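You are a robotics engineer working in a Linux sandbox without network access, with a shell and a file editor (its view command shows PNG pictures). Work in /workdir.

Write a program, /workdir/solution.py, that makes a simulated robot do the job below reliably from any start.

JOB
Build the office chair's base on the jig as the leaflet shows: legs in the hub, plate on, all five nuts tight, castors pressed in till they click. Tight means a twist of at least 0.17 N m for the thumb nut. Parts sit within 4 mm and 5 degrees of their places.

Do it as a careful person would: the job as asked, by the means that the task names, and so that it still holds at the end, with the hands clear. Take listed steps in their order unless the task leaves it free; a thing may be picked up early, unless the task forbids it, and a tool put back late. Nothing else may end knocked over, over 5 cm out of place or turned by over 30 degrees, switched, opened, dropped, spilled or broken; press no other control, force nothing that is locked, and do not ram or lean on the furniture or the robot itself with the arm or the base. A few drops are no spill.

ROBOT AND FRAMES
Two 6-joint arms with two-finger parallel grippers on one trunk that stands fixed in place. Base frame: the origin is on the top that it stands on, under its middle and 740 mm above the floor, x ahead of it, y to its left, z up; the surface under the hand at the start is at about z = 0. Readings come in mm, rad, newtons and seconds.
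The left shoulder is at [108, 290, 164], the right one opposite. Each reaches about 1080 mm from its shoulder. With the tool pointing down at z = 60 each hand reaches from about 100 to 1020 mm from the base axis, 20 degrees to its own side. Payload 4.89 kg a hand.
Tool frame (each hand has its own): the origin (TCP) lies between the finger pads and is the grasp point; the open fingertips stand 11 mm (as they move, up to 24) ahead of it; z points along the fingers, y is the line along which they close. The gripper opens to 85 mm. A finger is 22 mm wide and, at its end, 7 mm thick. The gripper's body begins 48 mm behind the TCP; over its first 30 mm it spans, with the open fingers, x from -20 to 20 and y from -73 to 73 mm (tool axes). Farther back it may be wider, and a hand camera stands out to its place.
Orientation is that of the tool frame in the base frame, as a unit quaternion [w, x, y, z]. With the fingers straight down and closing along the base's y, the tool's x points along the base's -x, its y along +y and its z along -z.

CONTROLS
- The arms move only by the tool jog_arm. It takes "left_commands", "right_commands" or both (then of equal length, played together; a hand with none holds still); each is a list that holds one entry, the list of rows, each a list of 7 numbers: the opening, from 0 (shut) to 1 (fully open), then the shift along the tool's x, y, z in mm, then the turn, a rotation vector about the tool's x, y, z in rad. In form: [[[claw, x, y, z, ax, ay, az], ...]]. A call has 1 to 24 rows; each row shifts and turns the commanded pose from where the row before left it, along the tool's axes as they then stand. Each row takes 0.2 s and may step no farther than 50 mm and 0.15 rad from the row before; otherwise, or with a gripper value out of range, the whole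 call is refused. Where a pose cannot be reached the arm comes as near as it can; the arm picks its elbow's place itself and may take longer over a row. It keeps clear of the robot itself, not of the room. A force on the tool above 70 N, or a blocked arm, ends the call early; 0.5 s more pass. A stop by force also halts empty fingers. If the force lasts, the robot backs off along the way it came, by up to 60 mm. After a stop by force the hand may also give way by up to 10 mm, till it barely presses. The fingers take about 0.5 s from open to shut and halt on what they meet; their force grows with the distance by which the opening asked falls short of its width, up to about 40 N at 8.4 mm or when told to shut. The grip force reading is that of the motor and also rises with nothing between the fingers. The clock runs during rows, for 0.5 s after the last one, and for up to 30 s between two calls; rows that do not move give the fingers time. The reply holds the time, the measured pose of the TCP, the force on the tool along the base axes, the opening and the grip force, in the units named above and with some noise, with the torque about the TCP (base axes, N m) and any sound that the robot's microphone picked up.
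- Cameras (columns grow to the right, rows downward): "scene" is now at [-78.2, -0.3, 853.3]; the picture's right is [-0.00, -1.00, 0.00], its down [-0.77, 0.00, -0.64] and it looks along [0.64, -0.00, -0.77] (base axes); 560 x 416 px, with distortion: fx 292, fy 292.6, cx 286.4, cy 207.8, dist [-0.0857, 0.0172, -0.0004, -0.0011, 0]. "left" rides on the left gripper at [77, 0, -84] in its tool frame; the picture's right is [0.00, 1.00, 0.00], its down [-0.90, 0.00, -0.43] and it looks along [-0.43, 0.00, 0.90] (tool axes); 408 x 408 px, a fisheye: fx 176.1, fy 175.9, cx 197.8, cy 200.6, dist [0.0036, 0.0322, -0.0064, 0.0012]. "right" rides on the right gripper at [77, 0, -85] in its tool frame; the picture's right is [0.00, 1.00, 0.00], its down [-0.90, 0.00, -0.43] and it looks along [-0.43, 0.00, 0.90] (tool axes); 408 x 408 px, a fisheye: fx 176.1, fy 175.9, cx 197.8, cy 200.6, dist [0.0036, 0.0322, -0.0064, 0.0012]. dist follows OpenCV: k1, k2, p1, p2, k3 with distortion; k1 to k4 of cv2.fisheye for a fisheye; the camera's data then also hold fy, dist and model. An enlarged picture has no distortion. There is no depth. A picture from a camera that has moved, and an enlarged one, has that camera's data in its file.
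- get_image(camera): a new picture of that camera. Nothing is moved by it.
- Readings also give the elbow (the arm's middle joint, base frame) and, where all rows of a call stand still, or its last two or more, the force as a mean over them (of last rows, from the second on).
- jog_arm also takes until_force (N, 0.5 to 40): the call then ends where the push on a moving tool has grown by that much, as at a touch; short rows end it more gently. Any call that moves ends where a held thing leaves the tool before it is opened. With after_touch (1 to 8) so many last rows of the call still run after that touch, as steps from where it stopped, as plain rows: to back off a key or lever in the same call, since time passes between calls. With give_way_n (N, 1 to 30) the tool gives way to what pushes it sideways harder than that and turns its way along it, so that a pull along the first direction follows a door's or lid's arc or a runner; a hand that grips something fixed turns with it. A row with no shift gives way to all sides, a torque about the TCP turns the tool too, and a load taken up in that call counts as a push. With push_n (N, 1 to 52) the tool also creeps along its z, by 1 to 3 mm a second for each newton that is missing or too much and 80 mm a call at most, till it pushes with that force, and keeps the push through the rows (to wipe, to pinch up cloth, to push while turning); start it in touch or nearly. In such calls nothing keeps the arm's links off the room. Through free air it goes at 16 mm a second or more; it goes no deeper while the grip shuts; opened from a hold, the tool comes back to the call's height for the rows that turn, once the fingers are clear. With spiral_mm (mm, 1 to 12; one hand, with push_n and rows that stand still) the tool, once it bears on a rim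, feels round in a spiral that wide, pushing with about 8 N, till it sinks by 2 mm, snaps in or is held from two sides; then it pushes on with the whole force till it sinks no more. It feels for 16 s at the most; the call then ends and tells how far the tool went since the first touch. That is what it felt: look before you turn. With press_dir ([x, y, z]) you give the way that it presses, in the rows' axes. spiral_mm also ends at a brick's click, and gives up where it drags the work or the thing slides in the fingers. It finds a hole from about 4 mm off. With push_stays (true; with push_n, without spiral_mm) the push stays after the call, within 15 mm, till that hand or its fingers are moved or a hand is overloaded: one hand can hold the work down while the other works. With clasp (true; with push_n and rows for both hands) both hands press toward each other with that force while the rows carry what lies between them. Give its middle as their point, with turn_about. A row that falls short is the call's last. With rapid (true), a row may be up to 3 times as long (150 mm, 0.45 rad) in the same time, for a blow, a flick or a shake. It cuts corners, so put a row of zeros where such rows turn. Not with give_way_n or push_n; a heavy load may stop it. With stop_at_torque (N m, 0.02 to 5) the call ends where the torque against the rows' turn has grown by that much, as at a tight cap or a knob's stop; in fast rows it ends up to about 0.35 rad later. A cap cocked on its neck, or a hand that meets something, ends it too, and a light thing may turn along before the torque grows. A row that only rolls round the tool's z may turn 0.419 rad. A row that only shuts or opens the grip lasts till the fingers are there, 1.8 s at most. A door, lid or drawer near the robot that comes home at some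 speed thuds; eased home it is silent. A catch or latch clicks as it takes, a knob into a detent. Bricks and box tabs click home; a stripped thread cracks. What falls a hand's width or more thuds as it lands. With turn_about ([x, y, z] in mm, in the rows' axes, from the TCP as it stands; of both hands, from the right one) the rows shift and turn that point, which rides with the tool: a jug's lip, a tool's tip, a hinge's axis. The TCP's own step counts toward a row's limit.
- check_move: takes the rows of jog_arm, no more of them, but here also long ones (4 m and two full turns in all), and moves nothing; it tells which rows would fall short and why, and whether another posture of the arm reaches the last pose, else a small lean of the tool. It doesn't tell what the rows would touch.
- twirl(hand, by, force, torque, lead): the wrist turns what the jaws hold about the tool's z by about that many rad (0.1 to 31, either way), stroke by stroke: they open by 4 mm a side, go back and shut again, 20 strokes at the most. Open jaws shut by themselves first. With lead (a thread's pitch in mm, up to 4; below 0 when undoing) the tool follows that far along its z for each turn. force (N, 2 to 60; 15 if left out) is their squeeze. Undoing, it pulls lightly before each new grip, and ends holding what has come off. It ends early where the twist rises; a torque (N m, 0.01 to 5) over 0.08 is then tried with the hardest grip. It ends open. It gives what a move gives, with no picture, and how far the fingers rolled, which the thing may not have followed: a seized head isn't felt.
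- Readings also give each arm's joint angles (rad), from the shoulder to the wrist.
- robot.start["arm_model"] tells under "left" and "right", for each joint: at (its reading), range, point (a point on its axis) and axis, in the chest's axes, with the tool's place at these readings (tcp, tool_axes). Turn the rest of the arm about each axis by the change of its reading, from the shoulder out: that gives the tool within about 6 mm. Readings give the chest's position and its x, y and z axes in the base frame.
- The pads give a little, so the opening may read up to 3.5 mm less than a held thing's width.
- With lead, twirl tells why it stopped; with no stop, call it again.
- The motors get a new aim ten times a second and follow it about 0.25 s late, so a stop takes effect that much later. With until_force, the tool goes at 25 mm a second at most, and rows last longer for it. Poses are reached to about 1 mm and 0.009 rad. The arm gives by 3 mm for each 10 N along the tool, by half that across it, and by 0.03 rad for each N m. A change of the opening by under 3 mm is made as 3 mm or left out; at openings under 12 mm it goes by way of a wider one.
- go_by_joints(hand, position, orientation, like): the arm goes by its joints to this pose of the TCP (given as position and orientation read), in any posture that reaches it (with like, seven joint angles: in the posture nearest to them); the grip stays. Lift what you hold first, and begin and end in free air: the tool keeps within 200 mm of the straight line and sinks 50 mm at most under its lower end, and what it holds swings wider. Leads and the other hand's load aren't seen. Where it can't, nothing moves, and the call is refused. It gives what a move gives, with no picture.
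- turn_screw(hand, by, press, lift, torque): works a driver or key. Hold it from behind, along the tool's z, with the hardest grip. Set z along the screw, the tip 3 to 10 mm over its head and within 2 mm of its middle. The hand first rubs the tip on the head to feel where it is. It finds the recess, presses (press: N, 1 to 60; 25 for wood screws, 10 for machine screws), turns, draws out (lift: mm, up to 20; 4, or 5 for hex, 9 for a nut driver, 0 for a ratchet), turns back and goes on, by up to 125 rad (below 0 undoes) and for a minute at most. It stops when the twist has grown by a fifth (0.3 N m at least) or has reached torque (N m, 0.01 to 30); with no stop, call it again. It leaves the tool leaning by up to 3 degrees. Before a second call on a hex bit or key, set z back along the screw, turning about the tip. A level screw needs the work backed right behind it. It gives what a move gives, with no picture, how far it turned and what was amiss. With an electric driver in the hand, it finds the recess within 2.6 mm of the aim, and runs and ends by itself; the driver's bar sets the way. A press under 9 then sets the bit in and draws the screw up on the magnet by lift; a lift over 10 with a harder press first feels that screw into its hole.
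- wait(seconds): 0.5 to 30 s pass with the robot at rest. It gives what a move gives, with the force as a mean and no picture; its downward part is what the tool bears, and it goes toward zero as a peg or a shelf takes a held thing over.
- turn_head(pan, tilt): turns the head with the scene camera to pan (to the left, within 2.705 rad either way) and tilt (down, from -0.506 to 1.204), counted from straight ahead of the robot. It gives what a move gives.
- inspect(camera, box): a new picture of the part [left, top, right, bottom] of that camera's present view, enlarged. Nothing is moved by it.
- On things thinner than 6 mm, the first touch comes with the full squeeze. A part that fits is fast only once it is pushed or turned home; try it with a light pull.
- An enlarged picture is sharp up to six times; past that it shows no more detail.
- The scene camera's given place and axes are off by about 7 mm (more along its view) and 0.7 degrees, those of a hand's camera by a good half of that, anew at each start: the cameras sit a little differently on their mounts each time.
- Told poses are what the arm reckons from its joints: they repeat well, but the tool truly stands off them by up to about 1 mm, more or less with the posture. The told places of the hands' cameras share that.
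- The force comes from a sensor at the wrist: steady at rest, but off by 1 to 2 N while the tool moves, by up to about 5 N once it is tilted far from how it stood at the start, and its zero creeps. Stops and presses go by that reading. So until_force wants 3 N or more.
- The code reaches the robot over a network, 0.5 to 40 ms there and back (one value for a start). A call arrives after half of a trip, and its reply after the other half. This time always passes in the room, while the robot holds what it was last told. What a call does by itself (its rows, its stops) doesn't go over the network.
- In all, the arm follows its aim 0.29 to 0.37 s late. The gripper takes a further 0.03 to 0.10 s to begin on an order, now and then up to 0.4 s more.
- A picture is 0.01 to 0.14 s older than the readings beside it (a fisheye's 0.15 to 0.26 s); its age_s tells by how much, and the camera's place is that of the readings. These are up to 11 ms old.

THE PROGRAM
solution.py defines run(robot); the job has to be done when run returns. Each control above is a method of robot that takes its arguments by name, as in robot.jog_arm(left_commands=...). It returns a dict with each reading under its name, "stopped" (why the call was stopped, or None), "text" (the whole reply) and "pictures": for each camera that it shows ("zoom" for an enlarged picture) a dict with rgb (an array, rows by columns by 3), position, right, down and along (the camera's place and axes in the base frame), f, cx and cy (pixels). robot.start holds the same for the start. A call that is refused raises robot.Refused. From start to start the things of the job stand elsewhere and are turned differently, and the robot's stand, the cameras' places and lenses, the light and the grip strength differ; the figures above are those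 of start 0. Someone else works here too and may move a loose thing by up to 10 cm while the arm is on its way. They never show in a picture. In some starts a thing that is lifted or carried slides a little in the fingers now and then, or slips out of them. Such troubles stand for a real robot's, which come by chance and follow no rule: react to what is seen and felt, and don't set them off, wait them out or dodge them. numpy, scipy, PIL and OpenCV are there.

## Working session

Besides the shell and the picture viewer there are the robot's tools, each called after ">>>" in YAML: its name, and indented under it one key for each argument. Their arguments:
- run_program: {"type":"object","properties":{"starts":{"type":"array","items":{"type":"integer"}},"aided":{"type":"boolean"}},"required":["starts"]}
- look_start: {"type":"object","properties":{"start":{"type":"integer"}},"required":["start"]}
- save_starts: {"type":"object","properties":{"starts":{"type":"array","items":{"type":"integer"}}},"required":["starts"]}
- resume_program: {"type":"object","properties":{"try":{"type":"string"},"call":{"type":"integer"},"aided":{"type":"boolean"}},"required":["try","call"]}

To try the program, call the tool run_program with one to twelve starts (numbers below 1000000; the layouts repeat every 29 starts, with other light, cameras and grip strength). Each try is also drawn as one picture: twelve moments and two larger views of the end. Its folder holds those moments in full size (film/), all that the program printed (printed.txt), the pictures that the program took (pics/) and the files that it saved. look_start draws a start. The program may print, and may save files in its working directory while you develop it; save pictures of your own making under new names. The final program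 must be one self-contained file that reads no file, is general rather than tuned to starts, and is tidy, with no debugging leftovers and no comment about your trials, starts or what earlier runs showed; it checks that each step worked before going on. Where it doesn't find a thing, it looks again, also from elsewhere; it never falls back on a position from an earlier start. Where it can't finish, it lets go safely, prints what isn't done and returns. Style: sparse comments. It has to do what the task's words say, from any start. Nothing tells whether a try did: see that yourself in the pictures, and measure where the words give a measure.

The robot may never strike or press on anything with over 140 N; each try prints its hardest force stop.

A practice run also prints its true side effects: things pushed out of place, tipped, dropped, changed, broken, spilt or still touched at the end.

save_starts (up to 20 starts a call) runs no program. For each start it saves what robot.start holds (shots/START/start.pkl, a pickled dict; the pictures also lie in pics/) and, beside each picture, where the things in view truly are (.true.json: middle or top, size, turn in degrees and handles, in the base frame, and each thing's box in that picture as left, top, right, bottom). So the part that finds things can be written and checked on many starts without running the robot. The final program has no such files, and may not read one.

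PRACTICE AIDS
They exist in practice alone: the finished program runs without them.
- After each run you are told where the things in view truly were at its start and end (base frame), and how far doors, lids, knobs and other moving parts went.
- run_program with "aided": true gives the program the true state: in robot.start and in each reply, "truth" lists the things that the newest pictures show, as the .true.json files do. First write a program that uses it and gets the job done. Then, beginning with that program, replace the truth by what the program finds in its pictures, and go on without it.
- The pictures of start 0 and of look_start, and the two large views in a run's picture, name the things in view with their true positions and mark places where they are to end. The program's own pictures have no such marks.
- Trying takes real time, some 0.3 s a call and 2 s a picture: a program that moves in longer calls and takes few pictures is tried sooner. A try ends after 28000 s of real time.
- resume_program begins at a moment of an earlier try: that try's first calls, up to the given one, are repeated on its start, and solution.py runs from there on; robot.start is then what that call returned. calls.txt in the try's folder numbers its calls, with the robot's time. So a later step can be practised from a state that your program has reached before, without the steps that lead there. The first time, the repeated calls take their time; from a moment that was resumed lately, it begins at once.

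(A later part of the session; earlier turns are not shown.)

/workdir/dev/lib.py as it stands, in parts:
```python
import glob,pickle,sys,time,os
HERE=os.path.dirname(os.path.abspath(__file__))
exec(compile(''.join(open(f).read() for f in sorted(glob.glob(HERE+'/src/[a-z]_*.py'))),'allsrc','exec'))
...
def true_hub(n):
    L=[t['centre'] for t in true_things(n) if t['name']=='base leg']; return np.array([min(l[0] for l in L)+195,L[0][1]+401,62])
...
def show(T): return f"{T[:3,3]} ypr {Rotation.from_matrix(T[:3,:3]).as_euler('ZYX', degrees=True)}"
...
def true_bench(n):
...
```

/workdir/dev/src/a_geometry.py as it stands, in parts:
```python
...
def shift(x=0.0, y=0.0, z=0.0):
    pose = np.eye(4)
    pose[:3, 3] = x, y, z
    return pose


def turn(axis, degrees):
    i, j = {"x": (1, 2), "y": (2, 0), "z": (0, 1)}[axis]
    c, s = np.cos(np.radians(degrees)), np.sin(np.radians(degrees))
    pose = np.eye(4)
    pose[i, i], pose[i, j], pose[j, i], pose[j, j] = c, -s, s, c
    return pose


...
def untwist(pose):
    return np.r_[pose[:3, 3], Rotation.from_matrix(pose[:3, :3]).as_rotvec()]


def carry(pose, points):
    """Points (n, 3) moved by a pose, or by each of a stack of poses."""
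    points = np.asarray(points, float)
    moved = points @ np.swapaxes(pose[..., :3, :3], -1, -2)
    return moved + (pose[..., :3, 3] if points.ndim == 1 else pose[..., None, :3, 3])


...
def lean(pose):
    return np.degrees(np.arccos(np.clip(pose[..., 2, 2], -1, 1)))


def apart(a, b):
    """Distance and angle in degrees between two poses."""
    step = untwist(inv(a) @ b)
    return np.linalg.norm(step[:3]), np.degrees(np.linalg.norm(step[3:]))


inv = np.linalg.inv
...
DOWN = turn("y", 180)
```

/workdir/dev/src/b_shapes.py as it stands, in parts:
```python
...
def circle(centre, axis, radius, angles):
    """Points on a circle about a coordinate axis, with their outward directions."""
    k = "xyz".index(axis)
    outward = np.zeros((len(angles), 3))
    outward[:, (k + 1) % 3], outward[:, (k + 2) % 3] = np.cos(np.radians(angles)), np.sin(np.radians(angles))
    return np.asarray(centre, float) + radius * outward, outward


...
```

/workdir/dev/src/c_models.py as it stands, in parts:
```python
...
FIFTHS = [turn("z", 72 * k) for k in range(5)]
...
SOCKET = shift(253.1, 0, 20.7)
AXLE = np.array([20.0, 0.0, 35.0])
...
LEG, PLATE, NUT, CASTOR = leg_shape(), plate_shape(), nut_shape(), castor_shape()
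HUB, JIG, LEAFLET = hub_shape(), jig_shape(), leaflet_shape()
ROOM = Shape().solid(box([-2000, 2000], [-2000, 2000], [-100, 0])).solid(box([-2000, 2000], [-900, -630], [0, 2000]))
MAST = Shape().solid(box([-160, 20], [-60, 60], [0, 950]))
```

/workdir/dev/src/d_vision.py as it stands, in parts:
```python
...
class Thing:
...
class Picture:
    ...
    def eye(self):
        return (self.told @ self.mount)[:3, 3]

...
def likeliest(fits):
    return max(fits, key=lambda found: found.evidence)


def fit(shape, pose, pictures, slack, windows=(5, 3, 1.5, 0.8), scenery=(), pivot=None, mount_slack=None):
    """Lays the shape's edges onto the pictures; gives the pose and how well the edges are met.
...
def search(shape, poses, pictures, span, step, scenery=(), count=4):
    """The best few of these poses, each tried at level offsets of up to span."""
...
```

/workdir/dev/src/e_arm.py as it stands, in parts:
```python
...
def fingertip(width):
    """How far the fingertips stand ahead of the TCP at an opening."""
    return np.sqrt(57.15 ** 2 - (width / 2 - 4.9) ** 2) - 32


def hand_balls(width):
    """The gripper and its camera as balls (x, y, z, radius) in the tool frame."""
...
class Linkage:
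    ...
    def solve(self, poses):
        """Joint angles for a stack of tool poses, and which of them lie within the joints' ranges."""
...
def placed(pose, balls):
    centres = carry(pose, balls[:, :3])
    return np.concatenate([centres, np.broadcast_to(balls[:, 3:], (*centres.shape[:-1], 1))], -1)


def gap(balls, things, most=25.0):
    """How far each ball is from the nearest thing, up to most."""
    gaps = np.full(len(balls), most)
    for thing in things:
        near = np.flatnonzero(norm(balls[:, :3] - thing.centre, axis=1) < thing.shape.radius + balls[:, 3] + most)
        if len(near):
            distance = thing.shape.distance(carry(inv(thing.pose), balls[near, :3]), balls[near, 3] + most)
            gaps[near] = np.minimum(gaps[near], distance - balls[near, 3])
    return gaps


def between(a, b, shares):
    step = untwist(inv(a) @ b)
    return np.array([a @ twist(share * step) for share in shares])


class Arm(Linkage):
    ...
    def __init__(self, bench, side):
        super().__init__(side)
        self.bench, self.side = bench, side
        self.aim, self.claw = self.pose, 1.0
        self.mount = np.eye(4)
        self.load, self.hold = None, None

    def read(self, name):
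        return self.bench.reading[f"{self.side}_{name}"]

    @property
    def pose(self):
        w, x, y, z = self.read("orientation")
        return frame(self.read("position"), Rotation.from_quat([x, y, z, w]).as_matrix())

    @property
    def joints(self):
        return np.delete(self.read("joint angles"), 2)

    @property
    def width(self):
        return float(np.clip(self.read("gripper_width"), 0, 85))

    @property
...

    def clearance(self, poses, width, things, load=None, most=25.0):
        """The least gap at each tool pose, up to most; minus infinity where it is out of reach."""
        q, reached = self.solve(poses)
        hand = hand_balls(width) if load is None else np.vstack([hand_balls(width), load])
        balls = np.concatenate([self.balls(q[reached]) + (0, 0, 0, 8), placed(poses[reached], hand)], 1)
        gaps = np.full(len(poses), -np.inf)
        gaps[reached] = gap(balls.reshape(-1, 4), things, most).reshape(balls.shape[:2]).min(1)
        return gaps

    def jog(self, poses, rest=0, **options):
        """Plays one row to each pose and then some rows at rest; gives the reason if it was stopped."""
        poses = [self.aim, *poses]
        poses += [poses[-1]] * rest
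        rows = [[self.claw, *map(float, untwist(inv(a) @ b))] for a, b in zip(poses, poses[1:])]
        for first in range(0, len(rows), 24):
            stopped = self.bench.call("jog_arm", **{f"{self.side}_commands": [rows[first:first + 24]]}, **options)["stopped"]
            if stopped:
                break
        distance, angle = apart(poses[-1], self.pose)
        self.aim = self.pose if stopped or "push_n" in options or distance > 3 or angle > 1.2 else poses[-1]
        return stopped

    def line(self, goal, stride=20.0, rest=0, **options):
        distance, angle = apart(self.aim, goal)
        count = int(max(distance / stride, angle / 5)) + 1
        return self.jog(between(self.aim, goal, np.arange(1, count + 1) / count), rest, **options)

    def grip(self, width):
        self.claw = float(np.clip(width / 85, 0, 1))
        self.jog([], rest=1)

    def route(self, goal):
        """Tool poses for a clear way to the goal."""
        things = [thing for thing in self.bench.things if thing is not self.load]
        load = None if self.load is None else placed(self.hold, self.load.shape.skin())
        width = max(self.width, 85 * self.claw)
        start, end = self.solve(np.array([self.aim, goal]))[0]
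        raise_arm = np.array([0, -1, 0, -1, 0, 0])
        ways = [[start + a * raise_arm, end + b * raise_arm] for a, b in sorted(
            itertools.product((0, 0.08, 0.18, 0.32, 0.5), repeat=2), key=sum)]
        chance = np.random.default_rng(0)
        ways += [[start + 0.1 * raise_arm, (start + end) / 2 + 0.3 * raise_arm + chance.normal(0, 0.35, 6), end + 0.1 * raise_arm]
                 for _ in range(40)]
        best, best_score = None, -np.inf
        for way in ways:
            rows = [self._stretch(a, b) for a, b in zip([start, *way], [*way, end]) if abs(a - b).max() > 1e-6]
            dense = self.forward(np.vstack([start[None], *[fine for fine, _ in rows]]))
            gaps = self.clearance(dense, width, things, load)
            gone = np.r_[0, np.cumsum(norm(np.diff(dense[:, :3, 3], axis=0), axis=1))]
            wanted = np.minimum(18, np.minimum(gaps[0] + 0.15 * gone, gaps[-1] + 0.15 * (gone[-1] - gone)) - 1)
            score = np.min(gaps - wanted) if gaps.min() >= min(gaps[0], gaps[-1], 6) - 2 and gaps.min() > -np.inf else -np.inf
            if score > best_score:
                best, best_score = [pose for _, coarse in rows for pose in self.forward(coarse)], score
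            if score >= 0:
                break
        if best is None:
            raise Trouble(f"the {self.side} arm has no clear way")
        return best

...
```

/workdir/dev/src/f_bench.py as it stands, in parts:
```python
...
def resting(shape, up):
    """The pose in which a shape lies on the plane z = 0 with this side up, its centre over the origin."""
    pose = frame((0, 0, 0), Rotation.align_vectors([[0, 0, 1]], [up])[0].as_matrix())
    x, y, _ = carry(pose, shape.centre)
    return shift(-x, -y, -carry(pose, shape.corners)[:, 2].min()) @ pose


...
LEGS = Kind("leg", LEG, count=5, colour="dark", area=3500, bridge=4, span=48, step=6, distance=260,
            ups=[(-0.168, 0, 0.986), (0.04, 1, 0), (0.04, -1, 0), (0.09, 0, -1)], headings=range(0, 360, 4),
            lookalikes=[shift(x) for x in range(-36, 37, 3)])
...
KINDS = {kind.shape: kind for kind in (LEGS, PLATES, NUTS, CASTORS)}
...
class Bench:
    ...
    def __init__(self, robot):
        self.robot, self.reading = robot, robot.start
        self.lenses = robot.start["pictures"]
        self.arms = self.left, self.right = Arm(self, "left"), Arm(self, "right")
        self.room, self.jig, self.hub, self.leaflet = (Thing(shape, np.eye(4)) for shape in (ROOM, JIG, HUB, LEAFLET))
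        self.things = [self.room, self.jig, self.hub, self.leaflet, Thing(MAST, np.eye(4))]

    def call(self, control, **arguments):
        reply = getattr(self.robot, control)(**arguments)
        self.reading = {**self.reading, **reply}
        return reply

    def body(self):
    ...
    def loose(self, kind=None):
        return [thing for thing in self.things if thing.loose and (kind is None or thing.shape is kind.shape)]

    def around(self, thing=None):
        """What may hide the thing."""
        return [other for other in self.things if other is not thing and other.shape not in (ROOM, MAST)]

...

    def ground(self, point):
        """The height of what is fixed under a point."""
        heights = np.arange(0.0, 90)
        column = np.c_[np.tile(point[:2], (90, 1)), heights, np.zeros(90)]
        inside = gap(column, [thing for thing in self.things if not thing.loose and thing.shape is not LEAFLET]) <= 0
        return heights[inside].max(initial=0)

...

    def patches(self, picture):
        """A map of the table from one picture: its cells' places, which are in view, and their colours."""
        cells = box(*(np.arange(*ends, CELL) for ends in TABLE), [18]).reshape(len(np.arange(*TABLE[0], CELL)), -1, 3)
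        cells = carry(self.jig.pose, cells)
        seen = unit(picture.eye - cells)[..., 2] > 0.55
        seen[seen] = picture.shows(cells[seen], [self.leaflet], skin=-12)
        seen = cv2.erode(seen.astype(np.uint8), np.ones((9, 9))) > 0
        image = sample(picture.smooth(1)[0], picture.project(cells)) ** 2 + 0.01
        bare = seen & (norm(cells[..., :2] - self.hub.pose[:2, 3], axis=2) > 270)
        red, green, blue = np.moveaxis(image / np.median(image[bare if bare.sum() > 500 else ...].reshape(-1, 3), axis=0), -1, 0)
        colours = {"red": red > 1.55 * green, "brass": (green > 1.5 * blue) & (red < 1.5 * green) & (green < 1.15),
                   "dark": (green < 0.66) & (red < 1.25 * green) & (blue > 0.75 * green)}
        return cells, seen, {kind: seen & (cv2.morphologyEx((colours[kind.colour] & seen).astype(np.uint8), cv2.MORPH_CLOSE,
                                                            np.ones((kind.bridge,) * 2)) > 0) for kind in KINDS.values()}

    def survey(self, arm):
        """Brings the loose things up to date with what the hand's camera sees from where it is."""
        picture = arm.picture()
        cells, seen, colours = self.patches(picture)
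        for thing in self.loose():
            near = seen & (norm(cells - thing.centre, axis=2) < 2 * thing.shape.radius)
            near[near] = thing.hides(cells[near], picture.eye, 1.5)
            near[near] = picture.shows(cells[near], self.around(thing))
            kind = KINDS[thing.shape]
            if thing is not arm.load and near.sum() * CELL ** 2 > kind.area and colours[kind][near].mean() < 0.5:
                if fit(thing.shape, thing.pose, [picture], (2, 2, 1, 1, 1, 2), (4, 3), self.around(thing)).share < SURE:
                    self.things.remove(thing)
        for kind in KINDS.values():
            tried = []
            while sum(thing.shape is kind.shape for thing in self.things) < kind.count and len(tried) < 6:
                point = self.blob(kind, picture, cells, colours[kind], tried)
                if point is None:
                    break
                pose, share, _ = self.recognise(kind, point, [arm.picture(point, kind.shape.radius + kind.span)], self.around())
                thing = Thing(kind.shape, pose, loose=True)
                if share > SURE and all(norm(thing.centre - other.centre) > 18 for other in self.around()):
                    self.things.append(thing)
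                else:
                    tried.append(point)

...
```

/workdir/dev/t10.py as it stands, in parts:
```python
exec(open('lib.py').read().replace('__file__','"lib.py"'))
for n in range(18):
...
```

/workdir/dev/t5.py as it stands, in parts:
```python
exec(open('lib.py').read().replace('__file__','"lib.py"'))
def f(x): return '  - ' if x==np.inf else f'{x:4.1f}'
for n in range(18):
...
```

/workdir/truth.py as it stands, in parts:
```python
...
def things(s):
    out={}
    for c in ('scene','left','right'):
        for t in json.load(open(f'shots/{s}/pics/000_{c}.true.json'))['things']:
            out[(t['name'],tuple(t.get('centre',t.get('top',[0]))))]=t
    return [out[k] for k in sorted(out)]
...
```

```bash
cd /workdir/dev; cp -r src src_v1; python3 - <<'EOF'
p='src/e_arm.py'; s=open(p).read()
old=s[s.index('def gap(balls'):s.index('def between(')]
new='''def gap(balls, things, most=25.0):
    """How far each ball is from the nearest thing, up to most."""
    gaps = np.full(len(balls), most)
    reach = balls[:, 3] + most
    for thing in things:
        corners = carry(thing.pose, thing.shape.corners)
        near = np.flatnonzero(balls[:, 2] - reach < corners[:, 2].max())
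        for k in (1, 0):
            near = near[abs(balls[near, k] - balls[near, k].clip(corners[:, k].min(), corners[:, k].max())) < reach[near]]
        if len(near):
            distance = thing.shape.distance(carry(inv(thing.pose), balls[near, :3]), reach[near])
            gaps[near] = np.minimum(gaps[near], distance - balls[near, 3])
    return gaps


'''
s=s.replace(old,new)
old=s[s.index('    def clearance('):s.index('    def route(')]
new='''    def clearance(self, poses, width, things, load=None, most=25.0):
        """The least gap at each tool pose, the links' gaps counting half; minus infinity where it is out of reach."""
        q, reached = self.solve(poses)
        hand = hand_balls(width) if load is None else np.vstack([hand_balls(width), load])
        gaps = np.where(reached, most, -np.inf)
        for balls, share in ((self.balls(q[reached]), 0.5), (placed(poses[reached], hand), 1.0)):
            found = share * gap(balls.reshape(-1, 4), things, most / share)
            gaps[reached] = np.minimum(gaps[reached], found.reshape(balls.shape[:2]).min(1))
        return gaps

    def jog(self, poses, rest=0, **options):
        """Plays one row to each pose and then some rows at rest; gives the reason if it was stopped."""
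        poses = [self.aim, *poses]
        poses += [poses[-1]] * rest
        rows = [[self.claw, *map(float, untwist(inv(a) @ b))] for a, b in zip(poses, poses[1:])]
        for first in range(0, len(rows), 24):
            stopped = self.bench.call("jog_arm", **{f"{self.side}_commands": [rows[first:first + 24]]}, **options)["stopped"]
            if stopped:
                break
        distance, angle = apart(poses[-1], self.pose)
        astray = stopped or "push_n" in options or distance > 2.5 or angle > 1.2
        self.aim = self.pose if astray else between(poses[-1], self.pose, [0.5])[0]
        return stopped

    def line(self, goal, stride=20.0, rest=0, **options):
        distance, angle = apart(self.aim, goal)
        count = int(max(distance / stride, angle / 5)) + 1
        return self.jog(between(self.aim, goal, np.arange(1, count + 1) / count), rest, **options)

    def press(self, force, **options):
        """Pushes straight down."""
        return self.jog([], rest=6, push_n=force, press_dir=[-float(value) for value in self.aim[2, :3]], **options)

    def grip(self, width):
        self.claw = float(np.clip(width / 85, 0, 1))
        self.jog([], rest=1)

'''
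s=s.replace(old,new)
s=s.replace('''        self.load, self.hold = None, None
''','''        self.load, self.hold, self.grasp = None, None, None
''')
s=s.replace('''    @property
    def other(self):''','''    @property
    def holding(self):
        return self.load is not None and self.width > self.grasp.width / 2

    @property
    def other(self):''')
open(p,'w').write(s)

p='src/f_bench.py'; s=open(p).read()
s=s.replace('''        self.reading = {**self.reading, **reply}
''','''        self.reading = {**self.reading, **reply}
        self.heard += str(reply.get("heard", ""))
''')
s=s.replace('''        self.robot, self.reading = robot, robot.start
''','''        self.robot, self.reading, self.heard = robot, robot.start, ""
''')
old=s[s.index('    def ground('):s.index('    def patches(')]
new='''    def ground(self, points):
        """The height of what is fixed under each point."""
        heights = np.arange(0.0, 100)
        columns = np.c_[np.repeat(points[:, :2], len(heights), axis=0), np.tile(heights, len(points)), np.zeros(len(heights) * len(points))]
        inside = gap(columns, [thing for thing in self.things if not thing.loose and thing.shape is not LEAFLET], 1.0) <= 0
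        return (inside.reshape(len(points), -1) * heights).max(1)

    def recognise(self, kind, point, pictures, scenery):
        """The best fit of this kind of part near a point, in any way that it can lie."""
        grounds = self.ground(np.vstack([point, circle(point, "z", 0.7 * kind.shape.radius, np.arange(0, 360, 60))[0]]))
        rests = [resting(kind.shape, up) for up in kind.ups]
        poses = [shift(*point[:2], height) @ turn("z", angle) @ rest for height in np.unique(6 * np.round(grounds / 6))
                 for rest in rests for angle in kind.headings]
        slack = (5, 5, 5, 5, 5, 10) if len(pictures) > 1 else (5, 5, 0.04 * kind.shape.radius, 4, 4, 10)
        found = [fit(kind.shape, pose, pictures, slack, kind.step * np.array([1.5, 1, 0.5, 0.25]), scenery)
                 for pose in search(kind.shape, poses, pictures, kind.span, kind.step, scenery, count=6)]
        best = likeliest(found).pose
        found += [fit(kind.shape, pose, pictures, slack, (2.5, 1.5, 1), scenery)
                  for pose in search(kind.shape, best @ np.array(kind.lookalikes), pictures, 1.5, 1.5, scenery)]
        return likeliest(found)

'''
s=s.replace(old,new)
s=s.replace('''    def around(self''','''    def missing(self, kind):
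        return kind.count - sum(thing.shape is kind.shape for thing in self.things)

    def around(self''')
s=s.replace("while sum(thing.shape is kind.shape for thing in self.things) < kind.count and len(tried) < 6:","while self.missing(kind) and len(tried) < 6:")
open(p,'w').write(s)
EOF
cat > src/g_grasps.py <<'EOF'


# ---------------------------------------------------------------- grasps and plans

PLAY = 12.0
BACK = 50.0
REGRASP_COST = 6.0


@dataclass(eq=False)
class Grasp:
    pose: np.ndarray
    width: float
    cost: float


def pinches(contact, width, reach, tilt, cost=0.0, turned_cost=0.0):
    """The two grasps, half a turn apart, that close along the y of contact with the fingertips reach beyond it."""
    pose = contact @ turn("y", tilt) @ shift(z=reach - fingertip(width))
    return [Grasp(pose, width, cost), Grasp(pose @ turn("z", 180), width, cost + turned_cost)]


def leg_grasps():
    for x, z, width, cost in ((112, -11, 47.3, 0), (135, -8, 45.4, 1), (158, -5, 43.4, 3)):
        for tilt in range(-50, 60, 10):
            yield from pinches(shift(x, 0, z) @ DOWN, width, 10, tilt, cost + abs(tilt) / 25, turned_cost=2)


def plate_grasps():
    for angle, tilt in itertools.product(range(0, 180, 18), range(-48, 60, 12)):
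        reach = (5.7 - 11 * np.sin(np.radians(abs(tilt)))) / np.cos(np.radians(tilt))
        yield from pinches(turn("z", angle) @ shift(z=10) @ DOWN, 55, reach, tilt, abs(tilt) / 12)


def nut_grasps():
    for angle, tilt in itertools.product(np.arange(0, 180, 22.5), (0, -20, 20, -40, 40, -55, 55, -90, 90, -130, 130, 180)):
        cost = 0.5 * (tilt != 0) + 0.5 * (angle % 45 == 0)
        yield from pinches(turn("z", angle) @ shift(z=15) @ DOWN, 24, 8 if tilt == 0 else 3, tilt, cost)


def castor_grasps():
    for tilt in range(-180, 180, 15):
        yield from pinches(shift(12, 0, 35) @ DOWN, 48, 14, tilt)
        yield from pinches(shift(20, 0, 29) @ turn("z", 90) @ DOWN, 57, 12, tilt, 1)
        for slope in (35, 55, 80):
            yield from pinches(shift(*AXLE) @ turn("y", slope) @ turn("z", 90) @ DOWN, 53.5, 12, tilt, 2.5)


def fitting(shape, grasps):
    """Those grasps in which the opened hand keeps clear of the part itself."""
    part = [Thing(shape, np.eye(4))]
    return [grasp for grasp in grasps if all(
        gap(placed(grasp.pose @ shift(z=-back), hand_balls(grasp.width + PLAY)), part).min() > 0.9 for back in (0, 12, 25))]


GRASPS = {shape: fitting(shape, grasps()) for shape, grasps in (
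    (LEG, leg_grasps), (PLATE, plate_grasps), (NUT, nut_grasps), (CASTOR, castor_grasps))}
Place = namedtuple("Place", "pose base cost", defaults=(None, 0.0))
Move = namedtuple("Move", "cost arm grasp place")


def awkwardness(arm, poses, grasps, things):
    """For each pose of a part and each grasp, the cost of taking it from there or of putting it there."""
    tools = np.array(poses)[:, None] @ np.array([grasp.pose for grasp in grasps]).reshape(-1, 4, 4)
    slant = 180 - lean(tools)
    gaps = np.where(slant < 78, 8.0, -np.inf)
    widths = np.broadcast_to([grasp.width for grasp in grasps], gaps.shape)
    roll = np.zeros(gaps.shape)
    for back, up in ((0, 0), (BACK, 0), (0, BACK), (BACK / 2, 0), (0, BACK / 2)):
        for width in np.unique(widths):
            chosen = (widths == width) & (gaps > 0.5)
            if chosen.any():
                moved = shift(z=up) @ tools[chosen] @ shift(z=-back)
                gaps[chosen] = np.minimum(gaps[chosen], arm.clearance(moved, width + PLAY, things, most=8.0))
                roll[chosen] = np.maximum(roll[chosen], abs(arm.solve(moved)[0][:, 5]))
    return np.where((gaps > 0.5) & (roll < 2.85), (slant / 40) ** 2 + 10 / gaps.clip(0.5) - 1.25 + (roll > 2.6), np.inf)


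def plan(bench, thing, goals, stops, dislikes):
    """The first move of the cheapest way to one of the goals; the part may be set down and taken anew at the stops."""
    grasps, places = GRASPS[thing.shape], goals + stops
    others = [other for other in bench.things if other is not thing]
    own = np.array([[grasp.cost + dislikes[arm, grasp] for grasp in grasps] for arm in bench.arms])
    take = own + [awkwardness(arm, [thing.pose], grasps, others)[0] for arm in bench.arms]
    put = np.full((len(places), *take.shape), np.inf)
    for k, arm in enumerate(bench.arms):
        useful = np.flatnonzero((take[k] < np.inf) | bool(stops and take.min() < np.inf))
        put[:, k, useful] = awkwardness(arm, [place.pose for place in places], [grasps[g] for g in useful], others)
    put += np.array([place.cost for place in places])[:, None, None]
    onward = np.r_[np.zeros(len(goals)), np.full(len(stops), np.inf)]
    for _ in range(3):
        in_hand = (put + onward[:, None, None]).min(0)
        onward[len(goals):] = (put[len(goals):] + own + in_hand).min((1, 2)) + REGRASP_COST
    costs = take + put + onward[:, None, None]
    p, k, g = np.unravel_index(np.argmin(costs), costs.shape)
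    return Move(costs[p, k, g], bench.arms[k], grasps[g], places[p])
EOF
cat > t11.py <<'EOF'
exec(open('lib.py').read().replace('__file__','"lib.py"'))
from collections import Counter
print({KINDS[s].name:len(g) for s,g in GRASPS.items()})
def f(x): return '  - ' if x==np.inf else f'{x:4.1f}'
for n in map(int,sys.argv[1:]) if sys.argv[1:] else range(18):
    b=true_bench(n); H=b.hub.pose; fixed=b.things[:5]; t0=time.time()
    legs=[Thing(LEG,H@k) for k in FIFTHS]; pl=[Thing(PLATE,H)]
    def best(sh,goals,things):
        G=np.array([g.cost for g in GRASPS[sh]])
        return [f((awkwardness(a,goals,GRASPS[sh],things)+G).min()) for a in b.arms]
    line=f'{n:2} {true_hub(n)[:2]} far '+'/'.join(best(CASTOR,[H@SOCKET@turn('z',a) for a in range(0,360,15)],fixed+legs+pl))
    rest=[t for t in b.things if t.shape is not LEG]+legs
    print(line,' pick',' '.join(KINDS[t.shape].name[:2]+best(t.shape,[t.pose],[o for o in rest if o is not t])[0] for t in sorted(b.loose(),key=lambda t:KINDS[t.shape].name) if t.shape is not LEG), 'legs',' '.join(best(LEG,[t.pose],[o for o in b.things if o is not t])[1] for t in b.loose(LEGS)), round(time.time()-t0))
EOF
python3 t11.py
```

```text
{'leg': 55, 'clamp plate': 180, 'thumb nut': 192, 'castor': 218}
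 0 [665.  95.] far  0.6/ 0.8  pick ca 1.1 ca 1.3 ca 1.0 ca 2.0 ca 3.8 cl 0.1 th 0.0 th 0.0 th 0.0 th 0.0 th 2.0 legs  0.1  0.1  0.1  0.1  0.1 1
 1 [615. -55.] far  0.1/ 3.7  pick ca 1.0 ca 1.0 ca 2.5 ca 2.0 ca 9.9 cl 0.1 th 0.0 th 0.0 th  -  th 0.0 th 0.0 legs  0.1  0.3  1.8  7.7   -  1
 2 [615.  45.] far  0.1/ 0.6  pick ca 3.2 ca 1.0 ca 3.1 ca 1.0 ca 1.0 cl 0.1 th 0.0 th 1.0 th 0.0 th 0.0 th 0.0 legs  0.1  0.1  0.1  0.1  0.1 1
 3 [665.  45.] far   - / 0.6  pick ca 1.0 ca 2.5 ca  -  ca 1.0 ca 1.6 cl 0.1 th 0.7 th 0.0 th 0.0 th 0.0 th 2.9 legs  0.1  0.1  0.1  0.1  0.1 1
 4 [715.  -5.] far  4.3/ 1.8  pick ca 1.0 ca 1.0 ca 1.0 ca  -  ca 1.5 cl 0.1 th 0.3 th 0.0 th 2.1 th 0.0 th 0.7 legs  0.1  0.1  0.1  0.1  0.1 1
 5 [665. -55.] far  0.6/ 2.5  pick ca 1.1 ca 1.0 ca 2.6 ca 1.0 ca 1.0 cl 0.1 th 0.5 th 0.0 th 0.0 th 0.0 th 0.0 legs  0.1  0.1  0.1  0.1  0.6 1
 6 [765.  -5.] far  3.1/  -   pick ca 1.0 ca 1.0 ca 1.0 ca 2.5 ca 1.1 cl 0.1 th 0.0 th 0.0 th 0.0 th 0.0 th 0.0 legs  0.1  0.1  0.1  0.1  0.1 0
 7 [765.  -5.] far   - /  -   pick ca 1.0 ca 1.0 ca 1.0 ca 3.1 ca 1.0 cl 0.1 th 0.0 th 0.0 th 0.0 th 0.0 th 0.7 legs  0.1  0.1  0.1  0.1  0.1 0
 8 [665. -55.] far  0.6/ 3.6  pick ca 2.5 ca 1.0 ca 1.0 ca 1.0 ca 1.0 cl 0.1 th 0.0 th  -  th 2.6 th 0.0 th 0.0 legs  0.1  0.1  0.1  0.1  2.1 1
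 9 [715.  45.] far  1.3/ 1.3  pick ca 1.0 ca  -  ca 3.1 ca 4.9 ca 3.4 cl 0.1 th 0.0 th 0.0 th 0.0 th 0.0 th 0.0 legs  0.1  0.1  0.1  0.1  0.1 1
10 [665.  45.] far  0.6/ 0.6  pick ca 1.0 ca 0.0 ca 2.5 ca 2.9 ca 3.4 cl 6.5 th 0.0 th 0.0 th 0.0 th 0.0 th 0.0 legs  0.1  0.1  0.1  0.1  0.1 1
11 [665.  45.] far  1.3/ 0.6  pick ca 1.0 ca 0.0 ca 1.0 ca 1.0 ca 6.5 cl 0.1 th 0.0 th 0.0 th 0.0 th 0.0 th 0.0 legs  0.1  0.1  0.1  0.1  0.1 1
12 [ 715. -105.] far  1.3/ 0.6  pick ca 1.0 ca 2.1 ca 3.2 ca 1.0 ca 2.6 cl 0.1 th 0.0 th 0.0 th 0.0 th 0.0 th 0.0 legs  0.1  0.1  0.1  0.1  0.1 1
13 [ 615. -105.] far  0.6/ 2.0  pick ca 1.6 ca 1.0 ca 4.9 ca 3.1 ca 2.5 cl 0.1 th 0.0 th 0.0 th 0.0 th 0.0 th 0.0 legs  1.4  2.4  5.3   -    -  1
14 [665.  45.] far  1.4/ 1.9  pick ca 1.1 ca 1.0 ca 1.0 ca 1.0 ca  -  cl 0.1 th 0.0 th 0.0 th 0.0 th 0.0 th 0.7 legs  0.1  0.1  0.1  0.1  0.1 1
15 [615.  -5.] far  0.1/ 1.2  pick ca 1.0 ca 2.8 ca 1.0 ca 2.5 ca 1.0 cl 0.1 th 0.7 th 0.7 th 0.0 th 0.0 th 1.6 legs  0.1  0.1  0.1  0.1  0.1 1
16 [665.  -5.] far  2.9/ 4.7  pick ca 2.5 ca 1.0 ca 1.0 ca 1.0 ca 6.4 cl 0.1 th 0.0 th 0.0 th 0.0 th 0.0 th 0.0 legs  0.1  0.1  0.1  0.1  0.1 1
17 [715.  45.] far  1.5/  -   pick ca 1.0 ca 0.0 ca 2.8 ca 4.2 ca 1.0 cl 0.1 th 0.7 th 0.0 th 0.0 th 2.5 th 0.0 legs  0.1  0.1  0.1  0.1  0.1 1
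```

```bash
cd /workdir/dev; cat >> lib.py <<'EOF'
def nm(t): return KINDS[t.shape].name if t.shape in KINDS else {ROOM:'room',JIG:'jig',HUB:'hub',LEAFLET:'leaflet',MAST:'mast'}[t.shape]
def why(arm,shape,poses,things,top=3):
    out=[]
    for P in poses:
      for g in GRASPS[shape]:
        T=P@g.pose
        if 180-lean(T)>78: continue
        M=np.array([shift(z=up)@T@shift(z=-back) for back,up in ((0,0),(BACK,0),(0,BACK),(BACK/2,0),(0,BACK/2))])
        q,ok=arm.solve(M)
        if not ok.all(): continue
        out.append((arm.clearance(M,g.width+PLAY,things,most=20.).min(),M,g,q))
    out.sort(key=lambda o:-o[0]); print('  ',arm.side,len(out),'reachable')
    for c,M,g,q in out[:top]:
        res=[]
        for t in things:
            A=arm.balls(q); Hn=placed(M,hand_balls(g.width+PLAY))
            ga=gap(A.reshape(-1,4),[t]).reshape(A.shape[:2]); gh=gap(Hn.reshape(-1,4),[t]).reshape(Hn.shape[:2])
            if ga.min()<6: res.append((nm(t),'arm',round(ga.min()),tuple(map(int,np.unravel_index(ga.argmin(),ga.shape)))))
            if gh.min()<3: res.append((nm(t),'hand',round(gh.min()),tuple(map(int,np.unravel_index(gh.argmin(),gh.shape)))))
        print('     ',round(c,1),'w',g.width,'z',M[0][:3,2],'q',q[0],res)
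EOF
cat > t12.py <<'EOF'
exec(open('lib.py').read().replace('__file__','"lib.py"'))
for n in (1,3,4,7,8,9,13,14):
    b=true_bench(n); H=b.hub.pose; fixed=b.things[:5]; legs=[Thing(LEG,H@k) for k in FIFTHS]
    rest=[t for t in b.things if t.shape is not LEG]+legs
    print(n,H[:2,3],'leaflet',show(b.leaflet.pose))
    for t in b.loose():
        others=[o for o in (b.things if t.shape is LEG else rest) if o is not t]
        if min(awkwardness(a,[t.pose],GRASPS[t.shape],others).min() for a in b.arms)>6:
            print(' ',nm(t),t.centre,show(t.pose)); why(b.right if t.shape is LEG else b.left,t.shape,[t.pose],others,2)
    if n in (3,7):
        for a in b.arms: why(a,CASTOR,[H@SOCKET@turn('z',a) for a in range(0,360,15)],fixed+legs,2)
EOF
python3 t12.py
```

```text
1 [615. -55.] leaflet [ 348.2  -148.67   -0.3 ] ypr [ 0.49  0.23 -0.12]
  leg [ 740.   -455.91   18.19] [ 740.  -607.    53.3] ypr [90.   9.7  0. ]
   right 55 reachable
      -8.5 w 43.4 z [-0.   -0.5  -0.87] q [-0.06  0.69  1.57  2.3   2.09 -1.64] [('leaflet', 'arm', -17, (0, 1))]
      -8.5 w 43.4 z [-0.   -0.5  -0.87] q [-0.06  0.69  1.57  2.3   2.09  1.5 ] [('leaflet', 'arm', -17, (0, 1))]
  thumb nut [556. 243.  11.] [556.  243.    0.5] ypr [21.  0.  0.]
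   left 81 reachable
      -5.0 w 24 z [ 0.12 -0.32 -0.94] q [-0.09  0.3   2.22  2.61  1.24  1.86] [('jig', 'hand', -5, (0, 26)), ('castor', 'hand', -5, (0, 34))]
      -5.0 w 24 z [ 0.12 -0.32 -0.94] q [-0.09  0.3   2.22  2.61  1.24 -1.28] [('jig', 'hand', -5, (0, 12)), ('castor', 'hand', -5, (0, 0))]
  castor [807. 289.  24.] [801.96 316.14  24.  ] ypr [-36.   0.  90.]
   left 60 reachable
      1.2 w 53.5 z [-0.  0. -1.] q [0.01 0.78 1.31 2.08 1.57 2.35] [('jig', 'hand', 1, (0, 0))]
      1.2 w 53.5 z [-0.  0. -1.] q [ 0.01  0.78  1.31  2.08  1.57 -0.79] [('jig', 'hand', 1, (0, 34))]
3 [665.  45.] leaflet [387.89  71.45  -0.69] ypr [15.81  0.4  -0.13]
  castor [558. 420.  24.] [585.56 421.69  24.  ] ypr [-133.    0.   90.]
   left 42 reachable
      -5.4 w 53.5 z [ 0.21  0.16 -0.97] q [-0.25  0.26  2.32  2.83  1.67  0.39] [('jig', 'hand', -5, (0, 35)), ('castor', 'hand', -5, (0, 18))]
      -5.4 w 53.5 z [ 0.21  0.16 -0.97] q [-0.25  0.26  2.32  2.83  1.67 -2.76] [('jig', 'hand', -5, (0, 1)), ('castor', 'hand', -5, (0, 39))]
   left 378 reachable
      -5.4 w 53.5 z [ 0.09 -0.91 -0.41] q [-0.    1.14  0.8   2.16  0.43  2.92] [('leaflet', 'arm', -11, (0, 2))]
      -5.4 w 53.5 z [ 0.09 -0.91 -0.41] q [-0.    1.14  0.8   2.16  0.43 -0.22] [('leaflet', 'arm', -11, (0, 2))]
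   right 272 reachable
      19.8 w 53.5 z [ 0.61  0.35 -0.71] q [0.3  0.98 1.06 2.81 1.42 0.79] []
      19.8 w 53.5 z [ 0.61  0.35 -0.71] q [ 0.3   0.98  1.06  2.81  1.42 -2.35] []
4 [715.  -5.] leaflet [449.11  -0.87   0.26] ypr [ 3.09 -0.19  0.04]
  castor [815. 291.  24.] [787.48 288.83  24.  ] ypr [48.  0. 90.]
   left 29 reachable
      -6.0 w 53.5 z [-0.39 -0.31 -0.87] q [-0.08  1.11  0.63  1.29  1.29 -2.63] [('jig', 'hand', -6, (0, 35))]
      -6.0 w 53.5 z [-0.39 -0.31 -0.87] q [-0.08  1.11  0.63  1.29  1.29  0.52] [('jig', 'hand', -6, (0, 1))]
7 [765.  -5.] leaflet [515.7   -8.    -0.23] ypr [-3.3   0.16 -0.01]
   left 88 reachable
      -3.9 w 53.5 z [ 0.61 -0.35 -0.71] q [ 0.25  1.19  0.63  2.58  1.38 -1.15] [('leaflet', 'arm', -8, (0, 8))]
      -3.9 w 53.5 z [ 0.61 -0.35 -0.71] q [0.25 1.19 0.63 2.58 1.38 1.99] [('leaflet', 'arm', -8, (0, 8))]
   right 97 reachable
      -3.1 w 53.5 z [ 0.29  0.87 -0.41] q [0.07 1.4  0.38 2.49 0.57 1.68] [('leaflet', 'arm', -6, (0, 7))]
      -3.1 w 53.5 z [ 0.29  0.87 -0.41] q [ 0.07  1.4   0.38  2.49  0.57 -1.46] [('leaflet', 'arm', -6, (0, 7))]
8 [665. -55.] leaflet [385.18 -61.6   -0.14] ypr [-0.65  0.09  0.05]
  thumb nut [433.  74.  11.] [433.   74.    0.5] ypr [-136.    0.    0.]
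   left 81 reachable
      -1.3 w 24 z [ 0.14  0.31 -0.94] q [0.66 0.39 2.   2.3  1.91 1.83] [('jig', 'hand', -1, (0, 34)), ('leg', 'hand', 0, (2, 24))]
      -1.3 w 24 z [ 0.14  0.31 -0.94] q [ 0.66  0.39  2.    2.3   1.91 -1.31] [('jig', 'hand', -1, (0, 0)), ('leg', 'hand', 0, (2, 10))]
9 [715.  45.] leaflet [480.56  21.19  -0.64] ypr [6.72 0.44 0.16]
  castor [533. 436.  24.] [505.86 430.96  24.  ] ypr [54.  0. 90.]
   left 43 reachable
      -5.7 w 53.5 z [-0.62 -0.6  -0.5 ] q [-0.44  0.74  1.49  1.21  1.29  0.17] [('jig', 'hand', -6, (0, 29))]
      -6.9 w 53.5 z [-0.51 -0.49 -0.71] q [-0.42  0.59  1.67  1.5   1.33 -2.89] [('jig', 'hand', -7, (0, 0)), ('thumb nut', 'hand', -4, (0, 51))]
13 [ 615. -105.] leaflet [ 367.85 -123.88    0.03] ypr [-6.14 -0.01 -0.01]
  leg [ 660.   -505.91   18.19] [ 660.  -657.    53.3] ypr [90.   9.7  0. ]
   right 55 reachable
      -2.3 w 43.4 z [-0.   -0.5  -0.87] q [-0.15  0.56  1.85  2.49  2.08 -1.74] [('leaflet', 'arm', -5, (0, 1))]
      -2.3 w 43.4 z [-0.   -0.5  -0.87] q [-0.15  0.56  1.85  2.49  2.08  1.4 ] [('leaflet', 'arm', -5, (0, 1))]
  leg [ 740.   -505.91   18.19] [ 740.  -657.    53.3] ypr [90.   9.7  0. ]
   right 55 reachable
      -11.5 w 43.4 z [-0.   -0.34 -0.94] q [-0.19  0.66  1.58  2.31  1.91 -1.78] [('leaflet', 'arm', -23, (0, 1))]
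      -11.5 w 43.4 z [-0.   -0.34 -0.94] q [-0.19  0.66  1.58  2.31  1.91  1.37] [('leaflet', 'arm', -23, (0, 1))]
14 [665.  45.] leaflet [396.53  24.22  -0.79] ypr [-0.24  0.49  0.26]
  castor [792. 439.  24.] [764.44 437.31  24.  ] ypr [47.  0. 90.]
   left 31 reachable
      -3.6 w 57 z [-0.  0. -1.] q [-0.2   0.75  1.36  2.11  1.57  2.19] [('jig', 'hand', -4, (0, 10))]
      -3.6 w 57 z [-0.  0. -1.] q [-0.2   0.75  1.36  2.11  1.57 -0.95] [('jig', 'hand', -4, (0, 24))]
```

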